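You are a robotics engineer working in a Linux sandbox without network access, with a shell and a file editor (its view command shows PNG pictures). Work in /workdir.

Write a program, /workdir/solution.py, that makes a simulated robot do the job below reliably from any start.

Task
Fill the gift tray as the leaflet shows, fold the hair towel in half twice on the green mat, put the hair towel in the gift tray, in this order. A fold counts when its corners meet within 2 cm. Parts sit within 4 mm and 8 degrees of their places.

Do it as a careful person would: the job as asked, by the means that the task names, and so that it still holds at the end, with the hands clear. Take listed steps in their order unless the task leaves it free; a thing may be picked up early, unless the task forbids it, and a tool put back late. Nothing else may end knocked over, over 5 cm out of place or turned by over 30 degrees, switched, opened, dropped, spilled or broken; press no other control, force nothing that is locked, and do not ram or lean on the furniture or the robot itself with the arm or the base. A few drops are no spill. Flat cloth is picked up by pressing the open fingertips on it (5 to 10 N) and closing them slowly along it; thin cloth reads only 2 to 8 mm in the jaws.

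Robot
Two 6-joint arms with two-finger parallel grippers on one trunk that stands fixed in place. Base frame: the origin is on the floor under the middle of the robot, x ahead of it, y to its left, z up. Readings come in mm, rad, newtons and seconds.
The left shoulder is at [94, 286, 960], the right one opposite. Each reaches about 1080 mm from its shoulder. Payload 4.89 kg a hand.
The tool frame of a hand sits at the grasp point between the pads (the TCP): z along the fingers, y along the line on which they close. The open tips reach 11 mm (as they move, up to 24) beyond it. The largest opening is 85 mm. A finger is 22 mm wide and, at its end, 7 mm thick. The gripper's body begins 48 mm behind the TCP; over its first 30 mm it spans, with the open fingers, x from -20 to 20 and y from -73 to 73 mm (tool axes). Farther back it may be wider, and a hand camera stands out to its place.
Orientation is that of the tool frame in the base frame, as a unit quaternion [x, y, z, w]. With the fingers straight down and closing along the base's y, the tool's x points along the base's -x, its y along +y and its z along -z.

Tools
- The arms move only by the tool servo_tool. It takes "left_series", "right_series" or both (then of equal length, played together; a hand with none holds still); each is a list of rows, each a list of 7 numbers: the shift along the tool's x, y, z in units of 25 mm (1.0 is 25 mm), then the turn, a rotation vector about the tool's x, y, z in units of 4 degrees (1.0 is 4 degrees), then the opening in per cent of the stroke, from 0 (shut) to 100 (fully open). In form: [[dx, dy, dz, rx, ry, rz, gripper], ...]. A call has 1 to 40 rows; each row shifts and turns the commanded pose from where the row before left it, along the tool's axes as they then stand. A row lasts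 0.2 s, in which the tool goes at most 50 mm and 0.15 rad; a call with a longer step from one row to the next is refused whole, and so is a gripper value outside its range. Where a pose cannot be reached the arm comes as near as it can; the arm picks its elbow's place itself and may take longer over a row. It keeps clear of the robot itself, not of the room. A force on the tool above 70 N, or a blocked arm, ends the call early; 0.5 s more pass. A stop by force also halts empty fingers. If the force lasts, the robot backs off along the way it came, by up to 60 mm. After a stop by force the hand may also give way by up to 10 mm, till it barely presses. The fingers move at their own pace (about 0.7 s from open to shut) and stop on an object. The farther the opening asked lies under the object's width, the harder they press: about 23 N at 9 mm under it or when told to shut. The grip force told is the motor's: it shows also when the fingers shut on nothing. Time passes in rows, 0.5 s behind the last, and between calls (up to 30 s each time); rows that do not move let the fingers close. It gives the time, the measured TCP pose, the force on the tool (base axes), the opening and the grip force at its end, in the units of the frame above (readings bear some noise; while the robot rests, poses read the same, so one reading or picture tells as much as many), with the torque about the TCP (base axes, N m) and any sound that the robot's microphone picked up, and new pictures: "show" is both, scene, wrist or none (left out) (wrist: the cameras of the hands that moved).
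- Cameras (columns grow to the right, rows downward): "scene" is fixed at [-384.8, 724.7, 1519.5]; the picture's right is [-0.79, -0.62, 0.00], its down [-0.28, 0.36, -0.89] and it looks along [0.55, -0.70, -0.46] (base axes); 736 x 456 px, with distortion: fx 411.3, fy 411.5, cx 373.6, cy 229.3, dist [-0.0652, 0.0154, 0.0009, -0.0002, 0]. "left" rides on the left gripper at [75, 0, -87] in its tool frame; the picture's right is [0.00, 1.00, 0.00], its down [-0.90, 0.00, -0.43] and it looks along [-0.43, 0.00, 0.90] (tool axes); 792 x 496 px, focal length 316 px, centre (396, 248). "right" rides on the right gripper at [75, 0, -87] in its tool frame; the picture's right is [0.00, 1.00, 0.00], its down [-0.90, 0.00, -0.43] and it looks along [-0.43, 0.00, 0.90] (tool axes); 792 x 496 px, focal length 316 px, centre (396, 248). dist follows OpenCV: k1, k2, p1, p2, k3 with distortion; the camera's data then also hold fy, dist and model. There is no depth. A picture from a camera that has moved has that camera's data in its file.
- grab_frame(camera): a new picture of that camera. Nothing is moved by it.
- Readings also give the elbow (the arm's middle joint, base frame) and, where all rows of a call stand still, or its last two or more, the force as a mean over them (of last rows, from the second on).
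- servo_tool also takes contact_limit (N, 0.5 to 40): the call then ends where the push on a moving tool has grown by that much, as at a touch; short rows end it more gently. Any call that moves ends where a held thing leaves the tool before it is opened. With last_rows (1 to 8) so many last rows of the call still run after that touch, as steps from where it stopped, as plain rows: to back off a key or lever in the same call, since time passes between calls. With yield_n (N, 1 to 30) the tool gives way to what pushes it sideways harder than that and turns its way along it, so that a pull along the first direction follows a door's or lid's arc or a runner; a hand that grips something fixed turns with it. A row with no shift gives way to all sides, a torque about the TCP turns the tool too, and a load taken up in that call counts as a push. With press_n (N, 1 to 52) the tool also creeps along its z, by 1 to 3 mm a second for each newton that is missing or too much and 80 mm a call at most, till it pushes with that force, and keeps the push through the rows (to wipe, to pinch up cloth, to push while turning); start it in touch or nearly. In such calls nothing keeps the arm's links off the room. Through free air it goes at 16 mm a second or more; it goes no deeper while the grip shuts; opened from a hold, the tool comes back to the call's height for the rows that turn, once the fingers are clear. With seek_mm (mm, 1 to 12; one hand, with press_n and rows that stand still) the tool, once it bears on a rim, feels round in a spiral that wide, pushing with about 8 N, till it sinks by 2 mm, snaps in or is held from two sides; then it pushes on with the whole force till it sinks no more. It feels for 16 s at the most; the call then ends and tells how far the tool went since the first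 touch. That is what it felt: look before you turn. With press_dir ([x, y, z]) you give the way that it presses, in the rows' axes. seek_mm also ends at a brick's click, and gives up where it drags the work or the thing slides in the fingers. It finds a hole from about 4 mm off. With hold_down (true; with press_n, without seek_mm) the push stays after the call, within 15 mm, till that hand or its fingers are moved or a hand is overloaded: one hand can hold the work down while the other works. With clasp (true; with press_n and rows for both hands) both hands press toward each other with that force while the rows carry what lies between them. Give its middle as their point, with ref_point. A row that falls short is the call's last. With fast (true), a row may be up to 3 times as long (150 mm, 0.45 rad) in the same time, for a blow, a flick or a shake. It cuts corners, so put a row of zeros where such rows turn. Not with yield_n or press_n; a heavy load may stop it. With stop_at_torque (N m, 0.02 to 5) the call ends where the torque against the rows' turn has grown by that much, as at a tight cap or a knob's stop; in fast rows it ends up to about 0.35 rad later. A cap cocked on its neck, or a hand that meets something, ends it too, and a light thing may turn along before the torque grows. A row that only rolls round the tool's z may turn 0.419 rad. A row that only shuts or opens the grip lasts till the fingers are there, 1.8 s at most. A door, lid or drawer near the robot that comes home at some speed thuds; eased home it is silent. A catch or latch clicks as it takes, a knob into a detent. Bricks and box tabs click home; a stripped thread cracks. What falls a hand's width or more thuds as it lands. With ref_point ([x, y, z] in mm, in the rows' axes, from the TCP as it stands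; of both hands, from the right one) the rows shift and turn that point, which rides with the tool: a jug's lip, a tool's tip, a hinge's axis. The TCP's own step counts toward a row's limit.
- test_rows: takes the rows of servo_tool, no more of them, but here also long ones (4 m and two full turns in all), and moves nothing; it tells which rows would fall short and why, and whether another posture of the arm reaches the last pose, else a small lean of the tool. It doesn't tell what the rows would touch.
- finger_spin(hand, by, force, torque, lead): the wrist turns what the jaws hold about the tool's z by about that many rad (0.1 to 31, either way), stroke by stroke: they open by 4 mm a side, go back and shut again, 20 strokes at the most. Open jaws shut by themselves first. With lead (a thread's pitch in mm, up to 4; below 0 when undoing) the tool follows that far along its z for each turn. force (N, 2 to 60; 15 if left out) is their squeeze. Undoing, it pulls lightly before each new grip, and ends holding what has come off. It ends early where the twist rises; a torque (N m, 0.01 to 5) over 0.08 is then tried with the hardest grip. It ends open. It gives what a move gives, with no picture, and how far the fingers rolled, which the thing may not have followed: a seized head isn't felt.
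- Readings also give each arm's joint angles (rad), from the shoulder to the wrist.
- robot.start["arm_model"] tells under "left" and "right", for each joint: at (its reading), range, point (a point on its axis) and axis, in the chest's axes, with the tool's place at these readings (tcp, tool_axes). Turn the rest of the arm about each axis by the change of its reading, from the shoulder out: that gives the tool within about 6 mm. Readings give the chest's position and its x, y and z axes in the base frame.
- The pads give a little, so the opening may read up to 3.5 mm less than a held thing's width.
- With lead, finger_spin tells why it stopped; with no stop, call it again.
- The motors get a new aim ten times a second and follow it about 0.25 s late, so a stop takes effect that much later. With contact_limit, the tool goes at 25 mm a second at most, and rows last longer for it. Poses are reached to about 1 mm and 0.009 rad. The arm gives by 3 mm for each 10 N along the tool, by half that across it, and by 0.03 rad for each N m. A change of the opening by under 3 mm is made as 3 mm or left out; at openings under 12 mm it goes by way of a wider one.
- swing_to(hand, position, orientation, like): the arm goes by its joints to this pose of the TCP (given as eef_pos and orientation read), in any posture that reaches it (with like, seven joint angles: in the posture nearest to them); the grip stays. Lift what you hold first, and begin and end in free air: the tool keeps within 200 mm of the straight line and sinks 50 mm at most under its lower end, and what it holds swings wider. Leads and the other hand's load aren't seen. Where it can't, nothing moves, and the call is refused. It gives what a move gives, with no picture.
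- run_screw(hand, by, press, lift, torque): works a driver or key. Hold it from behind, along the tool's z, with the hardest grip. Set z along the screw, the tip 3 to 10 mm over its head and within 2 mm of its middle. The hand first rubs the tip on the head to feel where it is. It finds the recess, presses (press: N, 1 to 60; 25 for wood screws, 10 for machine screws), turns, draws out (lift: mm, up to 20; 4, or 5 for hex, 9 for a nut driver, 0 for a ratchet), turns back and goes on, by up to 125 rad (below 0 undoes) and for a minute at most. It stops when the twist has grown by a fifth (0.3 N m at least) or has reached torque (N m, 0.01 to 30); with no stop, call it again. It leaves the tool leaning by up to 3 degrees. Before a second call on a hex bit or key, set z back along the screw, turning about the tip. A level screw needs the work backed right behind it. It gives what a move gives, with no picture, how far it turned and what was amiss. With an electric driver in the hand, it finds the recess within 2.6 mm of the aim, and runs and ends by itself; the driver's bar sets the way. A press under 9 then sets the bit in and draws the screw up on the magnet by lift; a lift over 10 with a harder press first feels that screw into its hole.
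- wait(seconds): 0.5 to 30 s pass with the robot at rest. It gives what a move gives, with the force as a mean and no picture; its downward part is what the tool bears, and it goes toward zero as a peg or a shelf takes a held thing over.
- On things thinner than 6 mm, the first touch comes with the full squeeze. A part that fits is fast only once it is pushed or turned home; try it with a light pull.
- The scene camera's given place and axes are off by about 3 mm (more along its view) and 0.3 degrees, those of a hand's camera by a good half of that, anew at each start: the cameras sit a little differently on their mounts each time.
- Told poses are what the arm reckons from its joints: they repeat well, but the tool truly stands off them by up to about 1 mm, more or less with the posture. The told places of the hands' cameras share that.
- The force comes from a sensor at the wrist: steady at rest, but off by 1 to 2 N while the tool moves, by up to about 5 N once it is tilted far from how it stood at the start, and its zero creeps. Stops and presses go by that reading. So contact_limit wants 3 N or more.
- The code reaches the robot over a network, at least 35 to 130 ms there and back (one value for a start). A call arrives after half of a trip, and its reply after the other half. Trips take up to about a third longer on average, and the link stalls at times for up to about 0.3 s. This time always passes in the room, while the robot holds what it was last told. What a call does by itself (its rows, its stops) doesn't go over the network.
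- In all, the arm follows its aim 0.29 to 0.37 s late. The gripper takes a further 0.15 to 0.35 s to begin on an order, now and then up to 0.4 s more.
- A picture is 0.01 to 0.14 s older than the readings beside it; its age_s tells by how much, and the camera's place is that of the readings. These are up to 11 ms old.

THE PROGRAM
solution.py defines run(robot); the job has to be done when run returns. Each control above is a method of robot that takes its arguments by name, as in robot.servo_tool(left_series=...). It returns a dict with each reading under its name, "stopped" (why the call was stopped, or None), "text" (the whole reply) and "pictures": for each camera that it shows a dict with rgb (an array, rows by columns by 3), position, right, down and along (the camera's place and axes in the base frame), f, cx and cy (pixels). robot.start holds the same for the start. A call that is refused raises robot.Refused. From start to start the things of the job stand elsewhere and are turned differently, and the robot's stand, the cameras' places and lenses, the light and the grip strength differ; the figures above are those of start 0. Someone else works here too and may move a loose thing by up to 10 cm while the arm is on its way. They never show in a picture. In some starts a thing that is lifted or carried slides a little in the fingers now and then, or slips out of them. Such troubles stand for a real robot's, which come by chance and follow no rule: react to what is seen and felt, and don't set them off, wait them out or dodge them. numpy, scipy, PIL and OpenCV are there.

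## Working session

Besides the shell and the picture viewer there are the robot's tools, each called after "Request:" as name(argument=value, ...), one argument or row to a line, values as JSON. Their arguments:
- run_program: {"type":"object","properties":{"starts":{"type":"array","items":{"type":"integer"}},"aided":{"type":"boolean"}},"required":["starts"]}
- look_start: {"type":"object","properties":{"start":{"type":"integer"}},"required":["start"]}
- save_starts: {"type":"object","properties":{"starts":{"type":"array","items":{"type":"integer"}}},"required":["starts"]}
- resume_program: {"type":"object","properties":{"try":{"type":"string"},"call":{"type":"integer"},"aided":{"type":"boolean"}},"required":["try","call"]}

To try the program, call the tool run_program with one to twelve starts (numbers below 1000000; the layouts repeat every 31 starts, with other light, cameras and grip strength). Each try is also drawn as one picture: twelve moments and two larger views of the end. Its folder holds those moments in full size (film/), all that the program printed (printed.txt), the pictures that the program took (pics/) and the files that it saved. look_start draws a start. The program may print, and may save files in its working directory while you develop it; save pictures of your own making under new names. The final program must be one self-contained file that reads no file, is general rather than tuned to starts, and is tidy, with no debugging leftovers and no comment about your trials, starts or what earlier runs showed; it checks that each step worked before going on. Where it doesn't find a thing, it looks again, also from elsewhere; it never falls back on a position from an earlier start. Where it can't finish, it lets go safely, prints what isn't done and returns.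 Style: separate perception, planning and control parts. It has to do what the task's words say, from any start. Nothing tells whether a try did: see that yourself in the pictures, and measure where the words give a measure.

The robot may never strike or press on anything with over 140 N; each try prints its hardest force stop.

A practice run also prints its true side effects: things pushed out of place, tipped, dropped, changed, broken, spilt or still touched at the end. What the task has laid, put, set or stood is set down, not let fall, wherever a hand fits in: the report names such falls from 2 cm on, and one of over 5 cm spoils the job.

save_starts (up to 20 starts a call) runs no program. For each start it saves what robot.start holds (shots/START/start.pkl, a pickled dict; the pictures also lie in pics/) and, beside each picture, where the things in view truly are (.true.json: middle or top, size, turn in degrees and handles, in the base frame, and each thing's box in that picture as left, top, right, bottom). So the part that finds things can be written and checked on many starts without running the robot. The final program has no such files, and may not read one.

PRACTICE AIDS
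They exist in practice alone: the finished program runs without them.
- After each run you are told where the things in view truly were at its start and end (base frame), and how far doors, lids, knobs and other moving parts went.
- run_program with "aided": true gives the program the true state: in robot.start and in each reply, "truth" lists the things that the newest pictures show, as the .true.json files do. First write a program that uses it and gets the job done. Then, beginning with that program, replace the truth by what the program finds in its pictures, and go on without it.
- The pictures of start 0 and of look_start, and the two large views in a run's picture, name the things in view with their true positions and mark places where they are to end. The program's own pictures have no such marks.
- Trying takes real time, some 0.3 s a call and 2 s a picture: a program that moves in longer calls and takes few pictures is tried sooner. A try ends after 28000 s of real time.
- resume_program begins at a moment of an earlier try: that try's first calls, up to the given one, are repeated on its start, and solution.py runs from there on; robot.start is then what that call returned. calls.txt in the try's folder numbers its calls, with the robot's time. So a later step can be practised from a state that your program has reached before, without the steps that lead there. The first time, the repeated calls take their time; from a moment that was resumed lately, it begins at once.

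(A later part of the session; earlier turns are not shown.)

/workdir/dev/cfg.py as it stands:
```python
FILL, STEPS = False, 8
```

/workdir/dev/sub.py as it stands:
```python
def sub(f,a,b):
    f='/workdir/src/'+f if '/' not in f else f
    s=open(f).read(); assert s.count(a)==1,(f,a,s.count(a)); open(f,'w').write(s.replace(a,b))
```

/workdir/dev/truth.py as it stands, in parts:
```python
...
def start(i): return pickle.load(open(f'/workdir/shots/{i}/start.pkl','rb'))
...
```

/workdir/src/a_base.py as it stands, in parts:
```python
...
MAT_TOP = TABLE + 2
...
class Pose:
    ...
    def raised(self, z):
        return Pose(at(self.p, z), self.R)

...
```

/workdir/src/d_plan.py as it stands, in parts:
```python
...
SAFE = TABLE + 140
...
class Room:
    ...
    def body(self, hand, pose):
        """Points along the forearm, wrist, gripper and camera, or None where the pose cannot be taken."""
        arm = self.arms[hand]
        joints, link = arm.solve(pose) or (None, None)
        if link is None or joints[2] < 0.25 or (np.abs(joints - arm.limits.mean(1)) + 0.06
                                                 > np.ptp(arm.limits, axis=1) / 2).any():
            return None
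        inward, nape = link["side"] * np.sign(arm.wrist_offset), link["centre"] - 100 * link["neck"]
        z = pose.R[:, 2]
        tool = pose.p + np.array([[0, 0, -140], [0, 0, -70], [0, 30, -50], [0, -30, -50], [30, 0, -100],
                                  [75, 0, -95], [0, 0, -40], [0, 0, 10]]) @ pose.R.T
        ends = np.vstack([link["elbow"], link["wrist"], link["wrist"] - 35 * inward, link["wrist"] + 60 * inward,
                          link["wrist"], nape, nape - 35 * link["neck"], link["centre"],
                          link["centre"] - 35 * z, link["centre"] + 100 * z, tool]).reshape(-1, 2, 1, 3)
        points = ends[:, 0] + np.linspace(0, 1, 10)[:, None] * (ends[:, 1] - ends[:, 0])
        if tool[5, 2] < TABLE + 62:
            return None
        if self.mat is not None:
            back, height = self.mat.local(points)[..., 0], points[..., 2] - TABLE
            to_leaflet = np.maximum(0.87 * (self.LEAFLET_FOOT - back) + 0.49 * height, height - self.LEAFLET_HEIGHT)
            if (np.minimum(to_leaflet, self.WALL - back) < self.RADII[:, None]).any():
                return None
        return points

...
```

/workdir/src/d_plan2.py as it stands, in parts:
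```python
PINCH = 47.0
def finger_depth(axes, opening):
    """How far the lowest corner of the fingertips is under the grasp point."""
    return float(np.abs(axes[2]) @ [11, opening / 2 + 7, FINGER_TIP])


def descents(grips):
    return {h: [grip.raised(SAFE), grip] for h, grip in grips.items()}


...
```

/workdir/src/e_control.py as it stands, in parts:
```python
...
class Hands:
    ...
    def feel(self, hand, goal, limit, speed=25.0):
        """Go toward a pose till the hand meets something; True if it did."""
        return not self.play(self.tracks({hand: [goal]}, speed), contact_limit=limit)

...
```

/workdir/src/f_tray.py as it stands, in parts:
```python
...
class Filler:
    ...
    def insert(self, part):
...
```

```bash
cd /workdir && cat src/e_control.py src/f_tray.py src/g_towel.py src/h_run.py
```

```text
# ================================================================= control

class Hands:
    """Turns poses in the base frame into servo rows and keeps the latest readings."""

    GIVE = 0.3  # mm that the arm yields along the tool for each newton

    def __init__(self, robot, room):
        self.robot, self.room = robot, room
        self.reply = robot.start
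        self.aim = {h: self.pose(h) for h in HANDS}
        self.jaws = {h: min(self.opening(h), STROKE) for h in HANDS}
        self.camera_error = {h: np.zeros(3) for h in HANDS}
        self.gains = {}

    def pose(self, hand):
        return Pose(np.array(self.reply[hand + "_eef_pos"], float),
                    Rotation.from_quat(self.reply[hand + "_orientation"]).as_matrix())

    def opening(self, hand):
        return float(self.reply[hand + "_opening"])

    def force(self, hand):
        return np.array(self.reply[hand + "_wrist_force"], float)

    def view(self, hand):
        self.reply = self.robot.grab_frame(camera=hand)
        self.aim[hand] = self.pose(hand)
        settings = self.reply["pictures"][hand], self.opening(hand), self.pose(hand).R @ self.camera_error[hand]
        if self.gains.get(hand) is None and self.room.mat is not None:
            self.gains[hand] = white_balance(View(*settings), self.room.mat)
        return View(*settings, self.gains.get(hand))

    def rows(self, hand, poses, openings):
        rows, now = [], self.aim[hand]
        for pose, opening in zip(poses, openings):
            shift = now.R.T @ (pose.p - now.p) / 25.0
            spin = Rotation.from_matrix(now.R.T @ pose.R).as_rotvec(degrees=True) / 4.0
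            rows.append([float(v) for v in (*shift, *spin, np.clip(opening / STROKE * 100, 0, 100))])
            now = pose
        return rows

    def play(self, tracks, jaws=None, **options):
        """Run the tracks, with one opening or one for each row in `jaws`; False if they were stopped."""
        if not self.room.allows_tracks(tracks, self.aim):
            raise Setback("the arms cannot take that way")
        count = len(next(iter(tracks.values())))
        jaws = {h: np.broadcast_to((jaws or {}).get(h, self.jaws[h]), count) for h in tracks}
        for first in range(0, count, 40):
            part = slice(first, first + 40)
            series = {h + "_series": self.rows(h, tracks[h][part], jaws[h][part]) for h in tracks}
            self.reply = self.robot.servo_tool(**series, **options)
            for hand in tracks:
                aim, now = tracks[hand][part][-1], self.pose(hand)
                if "press_n" in options:
                    aim = now.shifted(-self.GIVE * options["press_n"] * UP)
                elif self.reply["stopped"] or length(aim.p - now.p) > 2.5 or aim.angle_to(now) > 0.02:
                    aim = now
                self.aim[hand], self.jaws[hand] = aim, float(jaws[hand][part][-1])
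            if self.reply["stopped"]:
                return False
        return True

    def tracks(self, ways, speed, eased=False):
        return make_tracks({h: [self.aim[h], *way] for h, way in ways.items()}, speed, eased)

    def move(self, ways, speed=240.0, jaws=None, eased=False, **options):
        """Go through each hand's waypoints; anything that stops the hands on the way is a setback."""
        if not self.play(self.tracks(ways, speed, eased), jaws, **options):
            raise Setback(self.reply["stopped"])

    def feel(self, hand, goal, limit, speed=25.0):
        """Go toward a pose till the hand meets something; True if it did."""
        return not self.play(self.tracks({hand: [goal]}, speed), contact_limit=limit)

    def set_jaws(self, openings, rows=1, rest=2):
        """Change the openings over so many rows, with the hands at rest."""
        jaws = {h: np.r_[np.linspace(self.jaws[h], v, rows + 1)[1:], [v] * rest] for h, v in openings.items()}
        return self.play({h: [self.aim[h]] * (rows + rest) for h in openings}, jaws)

    def route(self, goals):
        """Tracks that bring hands to their goals, a hand without one out of the way; None if there are none."""
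        rests = {h: self.room.rest(h) for h in HANDS}
        direct = {h: [goal] for h, goal in goals.items()}
        by_rest = {h: [rests[h], goal] for h, goal in goals.items()}
        parking = {h: [rests[h]] for h in HANDS}
        in_turn = {h: [self.aim[h], goals[h]] if h in goals else [rests[h]] for h in HANDS}
        for stops in (direct, {**parking, **direct}, in_turn, by_rest, {**parking, **by_rest}):
            tracks = make_tracks({h: overhead_way(self.aim[h], *way) for h, way in stops.items()}, 240.0)
            if self.room.allows_tracks(tracks, self.aim):
                return tracks
        return None

    def travel(self, choices, jaws=None):
        """Go to the first of the given sets of goals that can be reached, and return it."""
        for goals in choices:
            tracks = self.route(goals) if self.room.allows(goals) else None
            if tracks:
                if not self.play(tracks, jaws):
                    raise Setback(self.reply["stopped"])
                return goals
        raise Setback("no way to get there")

    def look(self, target, height, yaws, hands=HANDS, slants=(0, 10, 20, 30, 40), lead=12.0, jaws=None):
        """A view of a point on the table, as straight from above as the arms allow."""
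        choices = [{h: viewpoint(target, height, yaw, slant * DEG, lead * DEG)}
                   for slant in slants for h in self.room.nearest(target, hands) for yaw in yaws]
        hand, = self.travel(choices, jaws)
        return self.view(hand)

    def calibrate(self, hand, spot, height):
        """Find the camera's offset on its mount: it changes sides when the hand turns round under it."""
        ahead = bearing(spot - self.room.arms[hand].base[:2])
        views, axes = [], []
        for side in (1, -1):
            yaws = ahead + side * np.array([90, 70, 110]) * DEG
            views.append(self.look(spot, height, yaws, [hand], slants=[0], lead=0.0))
            axes.append(self.pose(hand).R[:2, :2])
        shift = view_shift(*views, Frame(spot, ahead), 0.4 * height)
        if shift is not None:
            self.camera_error[hand][:2] += np.linalg.solve(axes[0] - axes[1], shift)

    def pinch(self, hand, opening, lean=(0.0, 0.0)):
        """Press the open fingers on the cloth and shut them, the one on the side of `lean` staying in place."""
        start = self.aim[hand]
        self.feel(hand, start.raised(MAT_TOP + finger_depth(start.R, opening) - 6), 4)
        start, jaws = self.aim[hand], np.r_[np.linspace(opening, 0, 9)[1:], 0, 0]
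        shut = opening - np.maximum(np.r_[opening, jaws[:-1]], 10)
        self.play({hand: [start.shifted(at(lean, 0.0) * gone / 2) for gone in shut]}, {hand: jaws},
                  press_n=7, press_dir=[float(v) for v in -start.R[2]])
        if not self.holds_cloth(hand):
            raise Setback("the fingers did not get hold of the towel")

    def holds_cloth(self, hand):
        return self.jaws[hand] == 0 and self.opening(hand) > 1.5


# ================================================================= the job

class Bench:
    """What is known about where the mat and the tray are."""

    def __init__(self, hands):
        self.hands = hands
        self.mat = self.tray = None

    def survey(self):
        """Find the mat and the tray from high above, tilting the cameras further where they are not seen."""
        hands, views = self.hands, []
        for height, tilt in ((440, 12), (480, 30), (480, -10)):
            goals = {h: Pose(at(hands.aim[h].p, TABLE + height), tool_axes(0.0, tilt * DEG)) for h in HANDS}
            near = {h: goal.toward(hands.room.rest(h).raised(goal.p[2]), 0.5) for h, goal in goals.items()}
            hands.travel([goals, near], jaws=dict.fromkeys(HANDS, 0.0))
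            views += [hands.view(h) for h in HANDS]
            found = find_mat_and_tray(views)
            if found:
                self.mat, self.tray = found
                hands.room.mat = self.mat
                return
        raise Setback("the mat and the tray are not to be seen")

    def look_at_tray(self, hands=HANDS):
        """A view of the tray's front row and the parts before it, which also brings the tray's frame up to date."""
        for attempt in range(3):
            tray = self.tray
            view = self.hands.look(tray.point(WELL_ROW - 10, 0), 340, tray.yaw + np.array([0, 2, 1, -1]) * 90 * DEG, hands)
            tray = fit_tray(view, tray, 18.0)
            if tray:
                self.tray = tray
                return view
            self.survey()
        raise Setback("the tray is not to be seen")


class Filler:
    """Puts the bottles and the soap into the tray's front row."""

    LOOK_HEIGHT = 255.0

    def __init__(self, hands, bench):
        self.hands, self.bench = hands, bench
        self.hand = None
        self.places = {}

    def fill(self):
        self.take_stock()
        self.choose_hand()
        self.hands.calibrate(self.hand, self.bench.tray.point(WELL_ROW, 0), self.LOOK_HEIGHT)
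        for part in PARTS:
            retry(self.hands, 5, lambda: self.put_in(part))

    def take_stock(self):
        view = self.bench.look_at_tray()
        for part in PARTS:
            self.places[part] = find_part(view, part, self.bench.tray.moved(WELL_ROW, 0), (360, 560))

    def choose_hand(self):
        """The hand whose base is nearest to the farthest of the places to be reached."""
        tray, arms = self.bench.tray, self.hands.room.arms
        ends = tray.point(WELL_ROW, np.array([-150, 150]))
        self.hand = min(HANDS, key=lambda h: np.linalg.norm(ends - arms[h].base[:2], axis=1).max())

    def seat(self, part):
        return self.bench.tray.moved(WELL_ROW, part.seat)

    def look_down(self, xy, yaws):
        return self.hands.look(xy, self.LOOK_HEIGHT, yaws, [self.hand], slants=(0, 8, 16), lead=0.0)

    def along_row(self):
        """The two ways to hold the hand across the row, the one nearer to its present turn first."""
        facing = bearing(-self.hands.aim[self.hand].R[:, 0])
        return sorted(self.bench.tray.yaw + np.array([90, -90]) * DEG, key=lambda yaw: abs(wrap(yaw - facing)))

    def put_in(self, part):
        place = self.locate(part)
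        if self.is_seated(part, place):
            return
        self.pick(part, place)
        self.insert(part)
        seat = self.seat(part)
        self.places[part] = find_part(self.look_down(seat.o, self.along_row()), part, seat, (120, 120), TRAY_FLOOR)
        if not self.is_seated(part, self.places[part]):
            raise Setback(f"the {part.name} does not sit in its place")

    def is_seated(self, part, place):
        seat = self.seat(part)
        return (place is not None and length(place.o - seat.o) < 4
                and (part.hue is not None or abs(wrap(place.yaw - seat.yaw, np.pi)) < 8 * DEG))

    def locate(self, part):
        """The part's place as seen from straight above it."""
        for attempt in range(5):
            known = self.places[part]
            if known:
                place = find_part(self.look_down(known.o, self.along_row()), part, known, (240, 240))
                self.places[part] = place
                if place and length(place.o - known.o) < 12:
                    return place
            if not self.places[part]:
                self.take_stock()
        raise Setback(f"the {part.name} is not to be seen")

    def pick(self, part, place):
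        hands, hand = self.hands, self.hand
        if part.hue is None:
            width, grip = SOAP_SIZE[0], TABLE + SOAP_SIZE[2] - 14 + FINGER_TIP
            yaws = place.yaw + np.array([90, -90]) * DEG
        else:
            width, grip = 2 * BOTTLE_RADIUS, TABLE + BOTTLE_HEIGHT - 24
            yaws = self.along_row()[0] + np.arange(-180, 180, 15) * DEG
        opening = width + 13
        others = [p.o for other, p in self.places.items() if p and other is not part and other.hue is not None]
        yaws = sorted(yaws, key=lambda yaw: abs(wrap(yaw - self.along_row()[0]))
                      - min(finger_room(place.o, yaw, opening, others), 10))
        above = hands.travel([{hand: Pose(at(place.o, grip + 65), tool_axes(yaw))} for yaw in yaws], {hand: opening})[hand]
        now = find_part(hands.view(hand), part, place, (240, 240))
        if now and length(now.o - place.o) > 13:
            self.places[part] = now
            raise Setback(f"the {part.name} has moved")
        hands.move({hand: [above.raised(grip + 40)]})
        if hands.feel(hand, above.raised(grip), 6):
            raise Setback(f"the fingers met something above the {part.name}")
        hands.set_jaws({hand: width - 12}, rows=3, rest=3)
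        if abs(hands.opening(hand) - width + 1.5) > 4:
            raise Setback(f"the {part.name} is not in the jaws")
        self.hang = grip - TABLE
        hands.move({hand: [above.raised(TABLE + 105 + self.hang)]}, 150)

    def insert(self, part):
        hands, hand = self.hands, self.hand
        view = self.look_down(self.seat(part).o, self.along_row())
        tray = fit_tray(view, self.bench.tray)
        if not tray:
            raise Setback("the tray has moved")
        self.bench.tray = tray
        down = Pose(at(self.seat(part).o, TRAY_FLOOR + self.hang), tool_axes(self.along_row()[0]))
        hands.move({hand: [down.raised(hands.aim[hand].p[2]), down.raised(WELL_RIM + self.hang + 10)]}, 150)
        hands.view(hand)
        for limit in (4, 6, 8):
            hands.feel(hand, down.shifted([0, 0, -2]), limit, 15)
            high = hands.pose(hand).p[2] - down.p[2]
            if high > 3: note('down', part.name, round(high, 1), hands.force(hand), hands.reply['stopped'] and hands.reply['stopped'][:90])
            if high < 8:
                break
        hands.set_jaws({hand: hands.opening(hand) + 12}, rows=2)
        hands.move({hand: [hands.aim[hand].raised(SAFE)]}, 150)


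class Folder:
    """Spreads the towel, folds it twice and tows it into the tray, going by what it looks like after each step."""

    LOOK_HEIGHT = 400.0
    OPEN = (TOWEL_WIDTH, TOWEL_LENGTH), (13, 22)
    STRIP = (TOWEL_WIDTH / 2 + 5, TOWEL_LENGTH + 5), (12, 22)
    PACKET = (TOWEL_WIDTH / 2 + 7, TOWEL_LENGTH / 2 + 9), (14, 14)

    def __init__(self, hands, bench):
        self.hands, self.bench, self.room = hands, bench, hands.room
        self.laying = plan_laying(self.room, bench.mat, bench.tray)
        self.place = self.laying.place
        self.watcher = self.room.nearest(self.place.o)[0]
        self.expected = bench.mat.o
        self.just_held = []

    def calibrate(self):
        corners = self.bench.mat.corners(np.array(MAT_SIZE) - 120)
        spot = min(corners, key=lambda xy: length(xy - self.room.arms[self.watcher].base[:2]))
        self.hands.calibrate(self.watcher, spot, self.LOOK_HEIGHT)

    def inspect(self, layers=1):
        """The towel's outline, from more than one place where a first view does not hold all of it."""
        views, target = [], self.expected
        yaws = self.place.yaw + np.array([0, 30, -30, 90, -90]) * DEG
        for attempt in range(4):
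            views.append(self.hands.look(target, self.LOOK_HEIGHT + 30 * attempt, yaws, [self.watcher],
                                         jaws=dict.fromkeys(HANDS, 0.0)))
            cloth = Cloth(views, self.bench.mat, MAT_TOP + layers * LAYER / 2 + 1)
            if cloth.found and cloth.hidden.mean() < 0.01:
                break
            target = cloth.outline[cloth.hidden].mean(0) if cloth.found else self.bench.mat.point(0, 150 * (-1) ** attempt)
        if not cloth.found:
            raise Setback("the towel is not to be seen")
        self.expected = cloth.centre
        return cloth

    def step(self):
        """Do what the towel's present shape calls for; True once it has been taken to the tray."""
        cloth = self.inspect()
        sheet = cloth.sheet(self.place.u)
        note_cloth(self, cloth, sheet)
        packet = sheet and sheet.measures(*self.PACKET)
        if packet:
            self.stow(sheet)
        elif sheet and sheet.measures(*self.STRIP):
            self.fold_crosswise(sheet)
        elif sheet and sheet.measures(*self.OPEN):
            self.fold_lengthwise(sheet)
        else:
            self.open_out(cloth)
        return packet

    def take(self, grips, height, lean=(0.0, 0.0)):
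        """Pinch the cloth at each grip, feeling for it from a height above the mat."""
        self.hands.travel([{h: grip.shifted(height * UP) for h, grip in grips.items()}], dict.fromkeys(grips, PINCH))
        for hand in grips:
            self.hands.pinch(hand, PINCH, lean)

    def open_out(self, cloth):
        """Lift the towel by two corners, stretch the cloth between them and trail it on to the mat."""
        hands, laying = self.hands, self.laying
        grips, half = plan_opening(self.room, laying, corner_pairs(cloth.tips(), self.place, self.just_held))
        self.take(grips, 50)
        note_held(self, 'open')
        hands.move({h: [grip.raised(SAFE)] for h, grip in grips.items()}, 150)
        hands.move(laying.hanging(half), 150, eased=True)
        hands.play(hands.tracks(laying.hanging(197), 12), contact_limit=3.5)
        half = min(length(hands.pose("left").p - hands.pose("right").p) / 2 - 2, 195)
        note_held(self, f'half {half:.0f}')
        hands.move(laying.drawing_back(half), 150, eased=True)
        hands.move(laying.trailing(half), 130, eased=True)
        self.just_held = [hands.aim[h].p[:2] for h in HANDS]
        self.expected = self.place.o
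        hands.set_jaws(dict.fromkeys(HANDS, 30), rest=1)
        hands.move({h: [hands.aim[h].shifted(at(-20 * self.place.u, 90))] for h in HANDS}, 150)

    def fold_lengthwise(self, sheet):
        """Lift the towel by its long middle line, so that the halves hang together, and lay them down."""
        hands, away = self.hands, sheet.frame.u
        grips, lifts, lays = plan_lengthwise_fold(self.room, sheet)
        self.take(grips, 12)
        note_held(self, 'f1')
        hands.move(lifts, 120, eased=True)
        hands.move(lays, 120, eased=True)
        hands.set_jaws(dict.fromkeys(HANDS, 16), rest=1)
        hands.move({h: [hands.aim[h].shifted(at(-35 * away, 12)), hands.aim[h].shifted(at(-45 * away, 80))]
                    for h in HANDS}, 100)
        self.expected = sheet.frame.point(-37, 0)

    def fold_crosswise(self, strip):
        """Carry the left end of the strip over to the right one and let its flap fall forward."""
        hands = self.hands
        hand, grip, arc, out = plan_crosswise_fold(self.room, strip)
        self.take({hand: grip}, 14, -strip.frame.v)
        note_held(self, f'f2 {hand[0]}{np.degrees(np.arccos(min(1, -grip.R[2, 2]))):.0f}')
        hands.move({hand: arc}, 130, eased=True)
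        hands.play({hand: [arc[-1].shifted(rise * UP) for rise in (0, 3, 6, 6)]}, {hand: [20, 30, 30, 30]})
        hands.move({hand: out}, 100)
        self.expected = strip.frame.point(0, -TOWEL_LENGTH / 4)

    def stow(self, packet):
        """Take the folded towel by its spine and tow it over the tray's wall into the bay."""
        hands, opening, onward = self.hands, 42.0, packet.frame.v
        self.bench.look_at_tray()
        hand, ready, ways = plan_stowing(self.room, packet, self.bench.tray)
        hands.travel([{hand: ready}], {hand: opening})
        hands.feel(hand, ready.shifted(-16 * UP), 3, 20)
        hands.move({hand: [hands.aim[hand].shifted(at(-28 * onward, 1))]}, 60)
        jaws = np.r_[np.linspace(opening, 0, 7)[1:], 0, 0, 0]
        shut = opening - np.maximum(np.r_[opening, jaws[:-1]], 12)
        hands.play({hand: [hands.aim[hand].shifted(at(-0.354 * gone * onward, -0.27 * gone)) for gone in shut]}, {hand: jaws})
        note_held(self, f'spine {hand[0]}')
        if hands.opening(hand) < 4:
            raise Setback("the fingers did not get hold of the folded towel")
        for way, speed in zip(ways, (100, 100, 60)):
            hands.move({hand: way}, speed, eased=True)
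            note_rel(self, hand)
        end, along = hands.aim[hand], self.bench.tray.v
        hands.play({hand: [end.shifted(rise * UP) for rise in (0, 2, 4, 4)]}, {hand: [20, 24, 24, 24]})
        hands.move({hand: [end.shifted(at(15 * along, 30)), end.shifted(at(25 * along, 94))]}, 100)
        self.expected = self.bench.tray.point(BAY, 0)

    def lay_back(self):
        """After a setback: trail what is still held on to the mat, let go and rise."""
        hands = self.hands
        for hand in HANDS:
            if hands.holds_cloth(hand) and hands.aim[hand].p[2] > TABLE + 60:
                spot = self.place.point(60, SIDE[hand] * 100)
                hands.move({hand: [Pose(at(spot, TABLE + 45), tool_axes(self.place.yaw - SIDE[hand] * 45 * DEG, 20 * DEG))]}, 130)
            if hands.aim[hand].p[2] < SAFE:
                hands.set_jaws({hand: 35})
                hands.move({hand: [hands.aim[hand].raised(SAFE)]}, 100)
        self.expected = self.place.o


def retry(hands, times, step):
    """Run a step till it works; between tries the hands let go and rise."""
    for left in reversed(range(times)):
        try:
            return step()
        except Setback as setback:
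            note('SETBACK', setback)
            let_go(hands)
            if not left:
                raise


def let_go(hands):
    for hand in HANDS:
        if hands.aim[hand].p[2] < SAFE:
            hands.set_jaws({hand: hands.opening(hand) + 12})
            hands.move({hand: [hands.aim[hand].raised(SAFE)]}, 100)


def run(robot):
    hands = Hands(robot, Room(robot.start))
    bench = Bench(hands)
    bench.survey()
    Filler(hands, bench).fill()
```

```bash
cd /workdir && cat src/b_see.py src/c_cloth.py; cat dev/note.py dev/x2.py dev/dry.py dev/b.sh dev/fake.py dev/truth.py dev/load.py
```

```text
# ============================================================== perception

class Colours:
    """Colour classes of a picture, from ratios that the light's strength does not change."""

    def __init__(self, rgb):
        r, g, b = np.moveaxis(rgb + 4.0, -1, 0)
        self.rgb, self.red, self.yellow, self.level = rgb, np.log(r / g), np.log(g / b), g

    def mat(self):
        return (self.red < -0.07) & (np.abs(self.yellow - 0.1) < 0.22) & (self.level > 25)

    def terry(self):
        return (self.yellow > 0.63) & (self.red > 0.08) & (self.red < 0.55)

    def wood(self):
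        return (self.red > 0.1) & (self.red < 0.7) & (self.yellow > 0.12) & (self.yellow < 0.63)

    def pale(self):
        return (self.red > -0.13) & (self.red + self.yellow < 0.42) & (self.yellow > -0.1) & (self.level > 90)

    def hued(self, hue):
        h, s, v = np.moveaxis(cv2.cvtColor(self.rgb / np.float32(255), cv2.COLOR_RGB2HSV), -1, 0)
        return (np.abs(wrap(h - hue, 360)) < 30) & (s > 0.25) & (v > 0.1)


@dataclass
class Plan:
    """A top view of one level: rows run along the frame's u, columns along its v."""
    rgb: np.ndarray
    seen: np.ndarray
    frame: Frame
    step: float

    def place(self, row, column):
        rows, columns = self.seen.shape
        return self.frame.point((row - (rows - 1) / 2) * self.step, (column - (columns - 1) / 2) * self.step)

    def places(self):
        return self.place(*np.indices(self.seen.shape))


class View:
    """A hand camera's picture; `error` is how far the camera's given place is off, `gains` undo its colour cast."""

    def __init__(self, picture, opening, error=0.0, gains=None):
        self.rgb = (picture["rgb"] * (1.0 if gains is None else gains)).astype(np.float32)
        self.eye = np.array(picture["position"]) - error
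        self.axes = np.array([picture[k] for k in ("right", "down", "along")])
        self.focal, self.centre = picture["f"], np.array([picture["cx"], picture["cy"]]) - 0.5
        side = np.array([[0.11, 0.075], [0.16, 0.28], [0.38, 0.31], [1.1, 0.8], [1.1, 2.0]])
        side += np.array([[0.37, 0.05], [0.48, 0.06], [0.66, 0.1], [0.5, 0.0], [0.5, 0.0]]) * opening / STROKE
        gripper = self.centre + self.focal * np.vstack([side, side[::-1] * [-1, 1]])
        self.clear = cv2.fillPoly(np.ones(self.rgb.shape[:2], np.float32), [gripper.astype(np.int32)], 0)

    def project(self, points):
        ray = (points - self.eye) @ self.axes.T
        return self.centre + self.focal * ray[..., :2] / np.maximum(ray[..., 2:], 1e-3)

    def sample(self, image, points):
        """The image's values at a grid of points in the room."""
        return cv2.remap(image, self.project(points).astype(np.float32), None, cv2.INTER_LINEAR)

    def plan(self, frame, size, z, step):
        plan = Plan(None, np.zeros((int(size[0] / step), int(size[1] / step)), bool), frame, step)
        points = at(plan.places(), z)
        blur = max(0.6, 0.4 * step * self.focal / (self.eye[2] - z))
        plan.rgb = self.sample(cv2.GaussianBlur(self.rgb, (0, 0), blur), points)
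        plan.seen = self.sample(self.clear, points) > 0.99
        return plan


def disc(radius, step, inner=-1.0):
    """An averaging kernel in the shape of a disc or ring."""
    reach = int(20 / step)
    r = np.hypot(*np.mgrid[-reach:reach + 1, -reach:reach + 1]) * step
    kernel = np.clip((radius - r) / step + 0.5, 0, 1) * np.clip((r - inner) / step + 0.5, 0, 1)
    return (kernel / kernel.sum()).astype(np.float32)


def best_rectangle(plan, votes, size, yaws, border, allowed=True):
    """The rectangle that has the most votes inside and the fewest around it, and its share of them."""
    reach = int((np.hypot(*size) / 2 + 1.5 * border) / plan.step)
    offsets = np.moveaxis(np.mgrid[-reach:reach + 1, -reach:reach + 1], 0, -1) * plan.step
    best = (-np.inf, None)
    for yaw in yaws:
        outside = (np.abs(Frame(np.zeros(2), yaw).local(offsets)) - np.array(size) / 2).max(-1)
        kernel = (np.clip(-outside / plan.step * 2, -1, 1) * (outside < border)).astype(np.float32)
        score = np.where(allowed, cv2.filter2D(votes.astype(np.float32), -1, kernel,
                                               borderType=cv2.BORDER_CONSTANT), -np.inf)
        peak = np.unravel_index(score.argmax(), score.shape)
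        if score[peak] > best[0]:
            best = (score[peak], Frame(plan.place(*peak), plan.frame.yaw + yaw))
    return best[1], best[0] * plan.step ** 2 / np.prod(size)


def find_mat_and_tray(views):
    """Rough frames of the mat and the tray, both facing the back of the table, or None."""
    room = Frame(np.array([720.0, 50.0]), 0.0), (1150, 1600)
    plans = [view.plan(*room, MAT_TOP, 5.0) for view in views]
    tones = [Colours(plan.rgb) for plan in plans]
    votes = sum(p.seen * (c.mat() * 1.0 - c.wood()) for p, c in zip(plans, tones))
    mat, share = best_rectangle(plans[0], np.sign(votes), MAT_SIZE, np.arange(0, 180, 1.5) * DEG, 30)
    if share < 0.45:
        return None
    votes, marks = 0, 0
    for view, plan, tone in zip(views, plans, tones):
        green = plan.seen & tone.mat() & mat.holds(plan.places(), MAT_SIZE)
        if green.sum() > 200:
            higher = view.plan(*room, TRAY_RIM - 8, 5.0)
            colours = Colours(higher.rgb)
            dark = colours.level < 1.1 * np.median(tone.level[green])
            votes += higher.seen * (colours.wood() * (dark * 2.0 - 1) - colours.mat())
            marks += higher.seen & (colours.hued(PARTS[1].hue) | colours.hued(PARTS[2].hue))
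    places = plans[0].places()
    beside = np.linalg.norm(places - mat.o, axis=-1) < 600
    tray, share = best_rectangle(plans[0], np.sign(votes), TRAY_SIZE, np.arange(0, 90, 1.5) * DEG, 20, beside)
    marks = (marks > 0) & (np.linalg.norm(places - tray.o, axis=-1) < 300)
    if share < 0.45 or marks.sum() < 10:
        return None
    mat = mat.facing(tray.o - np.median(places[marks], axis=0))
    return mat, tray.facing(mat.u, np.pi / 2)


def white_balance(view, mat):
    """The gains that give the mat its own colour in a view, or None where too little of it is seen."""
    plan = view.plan(mat, np.array(MAT_SIZE) - 20, MAT_TOP, 4.0)
    green = plan.seen & Colours(plan.rgb).mat()
    return MAT_COLOUR / np.median(plan.rgb[green], axis=0) if green.sum() > 300 else None


def rim_model():
    """Points on the tops of the tray's inner walls, with the directions across these walls."""
    ring = heading(np.arange(0, 360, 10) * DEG).T
    points = [at([WELL_ROW, part.seat] + WELL_RADIUS * ring, WELL_RIM) for part in PARTS[:3]]
    across = [ring] * 3
    for axis, side in itertools.product(np.eye(2), (-1, 1)):
        along = np.outer(np.linspace(-0.42, 0.42, 12), axis[::-1] * POCKET_SIZE)
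        points.append(at([WELL_ROW, PARTS[3].seat] + side * axis * POCKET_SIZE / 2 + along, POCKET_RIM))
        across.append(np.tile(axis, (12, 1)))
    points.append(at([[DIVIDER, v] for v in np.linspace(-120, 120, 48)], TRAY_RIM))
    across.append(np.tile([1.0, 0.0], (48, 1)))
    return np.vstack(points), at(np.vstack(across), 0.0)


def match(view, image, guess, probes, reach, angle):
    """Shift and turn a pattern to where the image is brightest on its first probes against the others."""
    level = np.log(cv2.GaussianBlur(image, (0, 0), 0.7) + 4)

    def contrast(moves):
        frames = [guess.moved(*move) for move in moves]
        on, *off = (np.array([at(f.point(p[:, 0], p[:, 1]), p[:, 2]) for f in frames]) for p in probes)
        step = view.sample(level, on) - np.mean([view.sample(level, p) for p in off], axis=0)
        seen = view.sample(view.clear, on) > 0.99
        return (0.4 * np.tanh(step / 0.4) * seen).sum(1) / np.maximum(seen.sum(1), 0.4 * seen.shape[1])

    move, spans = np.zeros(3), np.array([reach, reach, angle])
    for counts in ((int(1.5 * reach) | 1,) * 2 + (9,), (7, 7, 7), (7, 7, 7)):
        axes = [np.unique(np.linspace(-span, span, count)) for span, count in zip(spans, counts)]
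        moves = move + np.array(list(itertools.product(*axes)))
        scores = contrast(moves)
        move, spans = moves[scores.argmax()], spans * 2 / (np.array(counts) - 1)
    return guess.moved(*move), float(scores.max())


def fit_tray(view, guess, reach=6.0):
    """The tray's frame from the light tops of its inner walls, or None where they are not near the guess."""
    points, across = rim_model()
    tray, score = match(view, view.rgb[..., 0], guess, (points, points - 2.8 * across, points + 2.8 * across),
                        reach, 0.4 * reach * DEG)
    return tray if score > 0.12 else None


def find_bottle(view, hue, around, size, foot):
    """Where a bottle of this hue stands: a white cap over a coloured shoulder."""
    step = 1.0
    caps = view.plan(around, size, foot + BOTTLE_HEIGHT, step)
    white = np.log(caps.rgb.min(-1) + 4)
    standing_out = cv2.filter2D(white, -1, disc(CAP_RADIUS - 1, step) - disc(CAP_RADIUS + 4, step, CAP_RADIUS + 1))
    capped = cv2.filter2D(Colours(caps.rgb).pale() * np.float32(caps.seen), -1, disc(CAP_RADIUS - 2, step))
    colour = Colours(view.plan(around, size, foot + SHOULDER_HEIGHT, step).rgb).hued(hue)
    ringed = cv2.filter2D(np.float32(colour), -1, disc(BOTTLE_RADIUS - 0.5, step, CAP_RADIUS + 1.5))
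    score = np.clip(standing_out, 0, None) * ringed * (capped > 0.8)
    peak = np.unravel_index(score.argmax(), score.shape)
    if score[peak] < 0.08:
        return None
    ring = heading(np.arange(0, 360, 10) * DEG).T
    probes = [at((CAP_RADIUS + side) * ring, foot + BOTTLE_HEIGHT) for side in (-1.5, 1.5)]
    return match(view, view.rgb.min(-1), Frame(caps.place(*peak), 0.0), probes, 2.5, 0.0)[0]


def find_soap(view, around, size, foot):
    """The frame of the standing soap's pale top, u across it."""
    top = foot + SOAP_SIZE[2]
    plan = view.plan(around, size, top, 1.5)
    colours = Colours(plan.rgb)
    cream = colours.pale() & (colours.level > 0.65 * np.percentile(colours.level[plan.seen], 99.5))
    soap, share = best_rectangle(plan, plan.seen * (cream * 2.0 - 1), SOAP_SIZE[:2], np.arange(0, 180, 6) * DEG, 6)
    if share < 1.0:
        return None
    probes = [[], []]
    for axis, side, share in itertools.product(np.eye(2), (-1, 1), np.linspace(-0.4, 0.4, 10)):
        edge = (side * axis / 2 + share * axis[::-1]) * SOAP_SIZE[:2]
        probes[0].append(edge - 1.5 * side * axis)
        probes[1].append(edge + 1.5 * side * axis)
    return match(view, view.rgb[..., 2], soap, [at(p, top) for p in probes], 3.5, 6 * DEG)[0]


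def find_part(view, part, around, size, foot=TABLE):
    if part.hue is None:
        return find_soap(view, around, size, foot)
    return find_bottle(view, part.hue, around, size, foot)


def view_shift(first, second, around, size):
    """How far the table appears shifted in one view against another from the same place, or None."""
    step, reach = 0.5, 24

    def detail(view):
        level = np.log(view.plan(around, (size, size), MAT_TOP, step).rgb.mean(-1) + 4)
        return level - cv2.GaussianBlur(level, (0, 0), 4 / step)

    likeness = cv2.matchTemplate(detail(first), detail(second)[reach:-reach, reach:-reach], cv2.TM_CCOEFF_NORMED)
    rows, columns = np.array(np.unravel_index(likeness.argmax(), likeness.shape)) - reach
    note('shift', rows * step, columns * step, round(float(likeness.max()), 2))
    return around.point(rows * step, columns * step) - around.o if likeness.max() > 0.4 else None


@dataclass
class Corner:
    tip: np.ndarray
    outward: np.ndarray
    angle: float


@dataclass
class Sheet:
    """Cloth that lies as a rectangle; its corners are near right, far right, far left and near left."""
    corners: np.ndarray

    @property
    def frame(self):
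        a, b, c, d = self.corners
        return Frame(self.corners.mean(0), bearing(c + d - a - b) - np.pi / 2)

    @property
    def sides(self):
        """The widths at the right and left end, then the lengths of the near and far edge."""
        return np.linalg.norm(self.corners[[0, 3, 0, 1]] - self.corners[[1, 2, 3, 2]], axis=1)

    def measures(self, size, slack):
        return bool((np.abs(self.sides - np.repeat(size, 2)) < np.repeat(slack, 2)).all())


class Cloth:
    """The towel's outline at a height, as all the given views agree on it."""

    STEP = 1.5

    def __init__(self, views, mat, z):
        plans = [view.plan(mat.moved(0, 100), (800, 1100), z, self.STEP) for view in views]
        on_mat = mat.holds(plans[0].places(), np.array(MAT_SIZE) - 24)
        seen = np.any([plan.seen for plan in plans], axis=0)
        mask = seen & np.all([self.towel_mask(plan, on_mat) | ~plan.seen for plan in plans], axis=0)
        contours, _ = cv2.findContours(np.uint8(mask), cv2.RETR_EXTERNAL, cv2.CHAIN_APPROX_NONE)
        contour = max(contours, key=cv2.contourArea, default=np.zeros((1, 1, 2), np.int32))
        columns, rows = contour[:, 0].T
        self.area = cv2.contourArea(contour) * self.STEP ** 2
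        self.found = self.area > 0.1 * TOWEL_WIDTH * TOWEL_LENGTH
        self.outline = plans[0].place(rows, columns)
        self.hidden = ndimage.binary_dilation(~seen, iterations=3)[rows, columns]
        self.centre = (self.outline.min(0) + self.outline.max(0)) / 2

    @classmethod
    def towel_mask(cls, plan, on_mat):
        """Yellow terry together with the white hem and stripe that are woven into it."""
        colours = Colours(plan.rgb)
        terry = colours.terry() | (on_mat & colours.wood() & (colours.yellow > 0.35))
        terry = ndimage.binary_opening(terry & plan.seen, iterations=2)
        near = ndimage.distance_transform_edt(~terry) * cls.STEP < 14
        white = near & plan.seen & colours.pale()
        return ndimage.binary_opening(ndimage.binary_closing(terry | white, np.ones((5, 5))), np.ones((3, 3)))

    def tips(self):
        """The places where the outline comes to a point."""
        way = np.r_[0, np.cumsum(np.linalg.norm(np.diff(self.outline, axis=0), axis=1))]
        stations = np.arange(0, way[-1], 1.0)
        points = np.stack([np.interp(stations, way, values) for values in (*self.outline.T, self.hidden)], 1)
        line, hidden = ndimage.gaussian_filter1d(points[:, :2], 2, axis=0, mode="wrap"), points[:, 2]
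        ahead, behind = (np.roll(line, shift, axis=0) - line for shift in (-36, 36))
        sense = np.sign(cv2.contourArea(np.float32(line), True))
        angles = sense * (np.arctan2(*behind.T[::-1]) - np.arctan2(*ahead.T[::-1])) % (2 * np.pi)
        pointed = (angles == ndimage.minimum_filter1d(angles, 51, mode="wrap")) & (angles < 140 * DEG)
        return [Corner(line[k], -unit(unit(ahead[k]) + unit(behind[k])), angles[k])
                for k in np.flatnonzero(pointed & (hidden == 0))]

    def sheet(self, away):
        """The rectangle that the cloth fills, its far edge toward a direction; None if it fills none."""
        centre, size, angle = cv2.minAreaRect(np.float32(self.outline))
        frame = Frame(np.array(centre, float), (angle + 90 * (size[0] > size[1])) * DEG).facing(away)
        half, corners = np.sort(size) / 2, []
        for signs in np.array([[-1, -1], [1, -1], [1, 1], [-1, 1]]):
            inset = half - frame.local(self.outline[~self.hidden]) * signs
            lines = []
            for across, along in (inset.T, inset.T[::-1]):
                edge = (across < np.minimum(along, 35)) & (along > 18) & (along < 115)
                if edge.sum() < 25:
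                    return None
                lines.append(np.polyfit(along[edge], across[edge], 1))
            (slope_u, inset_u), (slope_v, inset_v) = lines
            meeting = np.linalg.solve([[1, -slope_u], [-slope_v, 1]], [inset_u, inset_v])
            corners.append(frame.point(*(signs * (half - meeting))))
        corners = np.array(corners)
        rounded = max(np.linalg.norm(self.outline - corner, axis=1).min() for corner in corners)
        astray = max(abs(cv2.pointPolygonTest(np.float32(corners), point, True))
                     for point in self.outline[~self.hidden][::4].tolist())
        self.dbg = round(rounded), round(astray)
        return Sheet(corners) if rounded < 25 and astray < 24 else None


TUNE = dict(skew=18, reach=36, short=52, gap=20, cross=0, z=95)
LOG = []
def note(*a): print(*a)
def truth_corners(f):
    t = [t for t in f.hands.reply.get('truth') or [] if 'towel' in t['name']]
    return np.array(t[0]['own_corners']) if t else None
def rel(c, frame):
    q = frame.local(c); return q, round(max(length(a - b) for a in q for b in q))
def note_cloth(f, cloth, sheet):
    c = truth_corners(f); s = f"t{f.hands.reply['time']:.0f} a{cloth.area / 272 / 415:.2f} {getattr(cloth, 'dbg', '')} {sheet.sides.round().astype(int).tolist() if sheet else ''}"
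    if c is not None and sheet:
        q, S = rel(c, sheet.frame); k = sheet.frame.local(sheet.corners)
        if sheet.sides[2] < 300: q = q[np.argsort(c[:, 2])]; s += f' S{S} {(q - k[1]).round().astype(int).tolist()}'
        elif sheet.sides[0] < 200: q = q[np.argsort(c[:, 2] + 100 * (q[:, 1] > 0))]; s += f' {(q - k[[1, 1, 2, 2]]).round().astype(int).tolist()}'
        else: s += f' {[(q[np.linalg.norm(q - p, axis=1).argmin()] - p).round().astype(int).tolist() for p in k]}'
    print(s.replace(', ', ','))
def note_held(f, tag): print(' ', tag, [f.hands.opening(h) for h in HANDS if f.hands.jaws[h] == 0 and f.hands.opening(h) > 0.5], end=';')
def note_rel(f, hand): pass
def run(robot):
    hands = Hands(robot, Room(robot.start)); bench = Bench(hands); bench.survey()
    if FILL:
        try: Filler(hands, bench).fill()
        except Setback as e: print('GAVE UP', e)
    f = Folder(hands, bench); f.calibrate()
    for k in range(STEPS):
        try:
            if f.step(): break
        except Setback as e:
            print('SETBACK', str(e)[:90]); f.lay_back()
    cloth = f.inspect(); note_cloth(f, cloth, cloth.sheet(bench.tray.u))
"""towel steps on a fake robot, ideal shapes, all layouts"""
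import sys,time; sys.path.insert(0,'dev')
from fake import Fake; from truth import things
exec(open('solution.py').read())
Fake.grab_frame=lambda s,camera: {**s.st,'pictures':s.start['pictures']}
Hands.view=lambda s,h:None; view_shift=lambda *a:None; Bench.look_at_tray=lambda s,*a:None
Hands.feel=lambda s,h,g,l,speed=25: s.move({h:[g.shifted(5*UP)]})
log=[]; note_held=lambda f,t:log.append(t)
_look=Hands.look
def look(s,*a,**k):
    _look(s,*a,**k); h=(k.get('hands') or a[3])[0]; log.append(f"L{h[0]}{np.degrees(np.arccos(min(1,-s.aim[h].R[2,2]))):.0f}")
Hands.look=look
WHY=[]
_al=Room.allows
def why(s,poses):
    for h,p in poses.items():
        if s.body(h,p) is None:
            tag=f"{h[0]}{p.p.round().astype(int).tolist()}"; m,s.mat=s.mat,None; b=s.body(h,p); s.mat=m
            if b is not None:
                H=b[...,2]-TABLE; U=m.local(b)[...,0]; e=s.RADII[:,None]-np.minimum(np.maximum(.87*(226-U)+.49*H,H-275),510-U); return f'{tag} leaflet seg{e.max(1).argmax()} by {e.max():.0f}'
            r=s.arms[h].solve(p)
            return tag+(' reach' if r is None or r[0][2]<.25 else ' cam' if (p.p+p.R@[75,0,-95])[2]<TABLE+62 else f' joint{r[0].round(1)}')
    return 'gap '+str([p.p.round().astype(int).tolist() for p in poses.values()])
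def al(s,p):
    ok=_al(s,p)
    if not ok: WHY.append(why(s,p))
    return ok
Room.allows=al
class C:
    def __init__(s,c): s.c=c
    def tips(s): m=s.c.mean(0); return [Corner(p,unit(p-m),1.5) for p in s.c]
done=set()
for i in map(int,sys.argv[1:]) if sys.argv[1:] else range(31):
    T=things(i); m=T.get('green mat') or dict(top=[855,175],yaw=0); M=Frame(np.array(m['top'][:2],float),m['yaw']*DEG+np.pi/2)
    r=Fake(i); hands=Hands(r,Room(r.start)); b=Bench(hands); b.mat=hands.room.mat=M; b.tray=M.moved(55,390); t=time.time(); WHY.clear()
    try: f=Folder(hands,b)
    except Setback as e: print(i,e,[w for w in WHY if "[480" not in w][-14:]); continue
    W=f.place; log.clear()
    full=(*M.o,M.yaw) not in done; done.add((*M.o,M.yaw))
    def see(xy): hands.look(xy,400,W.yaw+np.array([0,30,-30,90,-90])*DEG,[f.watcher])
    steps=[lambda:see(M.o),lambda:f.open_out(C(np.array(T['hair towel']['own_corners'])[1:,:2]))]
    if full: steps=[f.calibrate]+steps+[lambda:see(W.o),lambda:f.open_out(C(np.array([W.point(130,205),W.point(130,-205),W.point(-110,90),W.point(-110,-90)]))),lambda:see(W.o),
        lambda:f.open_out(C(W.corners((272,415)))),lambda:f.fold_lengthwise(Sheet(W.corners((272,415)))),lambda:see(W.point(-37,0)),
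        lambda:f.fold_crosswise(Sheet(W.moved(-32,0).corners((140,420)))),lambda:f.stow(Sheet(W.moved(-25,-100).corners((140,215))))]
    bad=False
    for k,s in enumerate(steps):
        WHY.clear()
        try: s()
        except Setback as e: log.append(f'\n   <<{k} {str(e)[:14]}: {[w for w in WHY if '[480' not in w][:1]} .. {WHY[-1:]}>>'); bad=True
    if full or bad: print(i,M.o,round(M.yaw/DEG),W.o.round(),' '.join(x for x in log if x[:4] not in('open','half','f1')),f'{time.time()-t:.0f}s')
# build solution.py from src/ (+ dev/note.py + extra debug files)
cd /workdir; cat src/*.py dev/note.py "$@" > solution.py; python3 -m py_compile solution.py; date
"""dry run without physics: python3 dev/fake.py START"""
import sys, pickle, json, runpy, numpy as np
from scipy.spatial.transform import Rotation as Rot
class Fake:
    class Refused(Exception): pass
    def __init__(s, i):
        s.start = pickle.load(open(f'shots/{i}/start.pkl', 'rb'))
        s.start['truth'] = json.load(open(f'shots/{i}/pics/000_right.true.json'))['things']; s.st = dict(s.start); s.fake = True
    def servo_tool(s, **k):
        s.st = dict(s.st)
        for h in ('left', 'right'):
            if h + '_series' not in k: continue
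            p = np.array(s.st[h + '_eef_pos'], float); R = Rot.from_quat(s.st[h + '_orientation'])
            rows = k[h + '_series']; assert len(rows) <= 40
            for r in rows:
                assert np.linalg.norm(r[:3]) <= 2.001 and np.linalg.norm(r[3:6]) * 4 <= 8.6, r
                p = p + R.apply(np.array(r[:3]) * 25); R = R * Rot.from_rotvec(np.array(r[3:6]) * 4, degrees=True)
            s.st[h + '_eef_pos'] = p; s.st[h + '_orientation'] = R.as_quat(); s.st[h + '_opening'] = max(4, rows[-1][6] * .85)
        s.st['time'] = round(s.st['time'] + len(rows) * .2 + .9, 1)
        return s.st
    def grab_frame(s, camera): return s.st
    def wait(s, seconds): return s.st
if __name__ == '__main__':
    run = runpy.run_path('solution.py')['run']
    for i in sys.argv[1:]:
        f = Fake(int(i.split(":")[0]))
        if ":" in i: f.k = int(i.split(":")[1])
        run(f)
import json,glob,pickle,numpy as np
def things(i):
    T={}
    for f in sorted(glob.glob(f'/workdir/shots/{i}/pics/*.true.json')):
        for t in json.load(open(f))['things']: T[t['name']+('T' if 'top' in t and 'tray' in t['name'] else '')]=t
    return T
def start(i): return pickle.load(open(f'/workdir/shots/{i}/start.pkl','rb'))
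ALL=list(range(40))+[62,93,124,155,186,217,248,279,310,341]
import json, cv2, numpy as np
def load(path):
    path = str(path).replace('.png','').replace('.json','')
    d = json.load(open(path + '.json')); d['rgb'] = cv2.imread(path + '.png')[..., ::-1].copy(); return d
```

```bash
cd /workdir && cat dev/sub.py && python3 - <<'E'
import sys; sys.path.insert(0,'dev')
from sub import sub
sub('src/d_plan2.py','''def descents(grips):
    return {h: [grip.raised(SAFE), grip] for h, grip in grips.items()}
''','''def pressed(grip):
    """The lowest pose to which a hand may go when it feels for the cloth."""
    return grip.raised(MAT_TOP + finger_depth(grip.R, PINCH) - 6)


def descents(grips):
    return {h: [grip.raised(SAFE), pressed(grip)] for h, grip in grips.items()}
''')
sub('src/e_control.py','''        start = self.aim[hand]
        self.feel(hand, start.raised(MAT_TOP + finger_depth(start.R, opening) - 6), 4)
''','''        self.feel(hand, pressed(self.aim[hand]), 4)
''')
sub('src/d_plan.py','TABLE + 62','TABLE + 52')
E
sed -i 's/TABLE+62/TABLE+52/' dev/dry.py
bash dev/b.sh dev/cfg.py dev/x2.py; python3 dev/dry.py 0 1 4 5 20 28 2>&1 | cut -c1-420
```

```text
def sub(f,a,b):
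    f='/workdir/src/'+f if '/' not in f else f
    s=open(f).read(); assert s.count(a)==1,(f,a,s.count(a)); open(f,'w').write(s.replace(a,b))
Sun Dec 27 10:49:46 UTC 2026
0 [ 775. -155.] 0 [ 791. -129.] Lr0 Lr0 Lr12 Lr12 Lr12 Lr12 f2 r0 spine l 1s
1 [ 825. -205.] 0 [ 793. -179.] Lr0 Lr0 Lr12 Lr12 Lr12 Lr12 f2 r0 
   <<10 the towel cann: ['l[847, -112, 790] reach'] .. ['r[824, -128, 790] reach']>> 1s
4 [ 825. -105.] 0 [793. -79.] Lr0 Lr0 Lr12 Lr12 Lr12 Lr12 f2 r0 spine l 1s
5 [825.  -5.] 0 [793.  -5.] Lr0 Lr0 Lr12 Lr12 Lr12 Lr12 f2 r12 spine l 1s
20 [ 799. -269.] 45 [ 798. -234.] Lr0 Lr0 Lr12 Lr12 Lr12 Lr12 f2 r34 spine l 1s
28 [825.  95.] 0 [793.  95.] Ll0 Ll0 Ll12 Ll12 Ll12 Ll12 f2 l34 
   <<9 the arms canno: ['l[797, 20, 894] reach'] .. ['gap [[797, -9, 877], [645, -94, 847]]']>> spine l 
   <<10 the arms canno: ['l[914, 593, 845] reach'] .. ['l[914, 593, 845] reach']>> 2s
```

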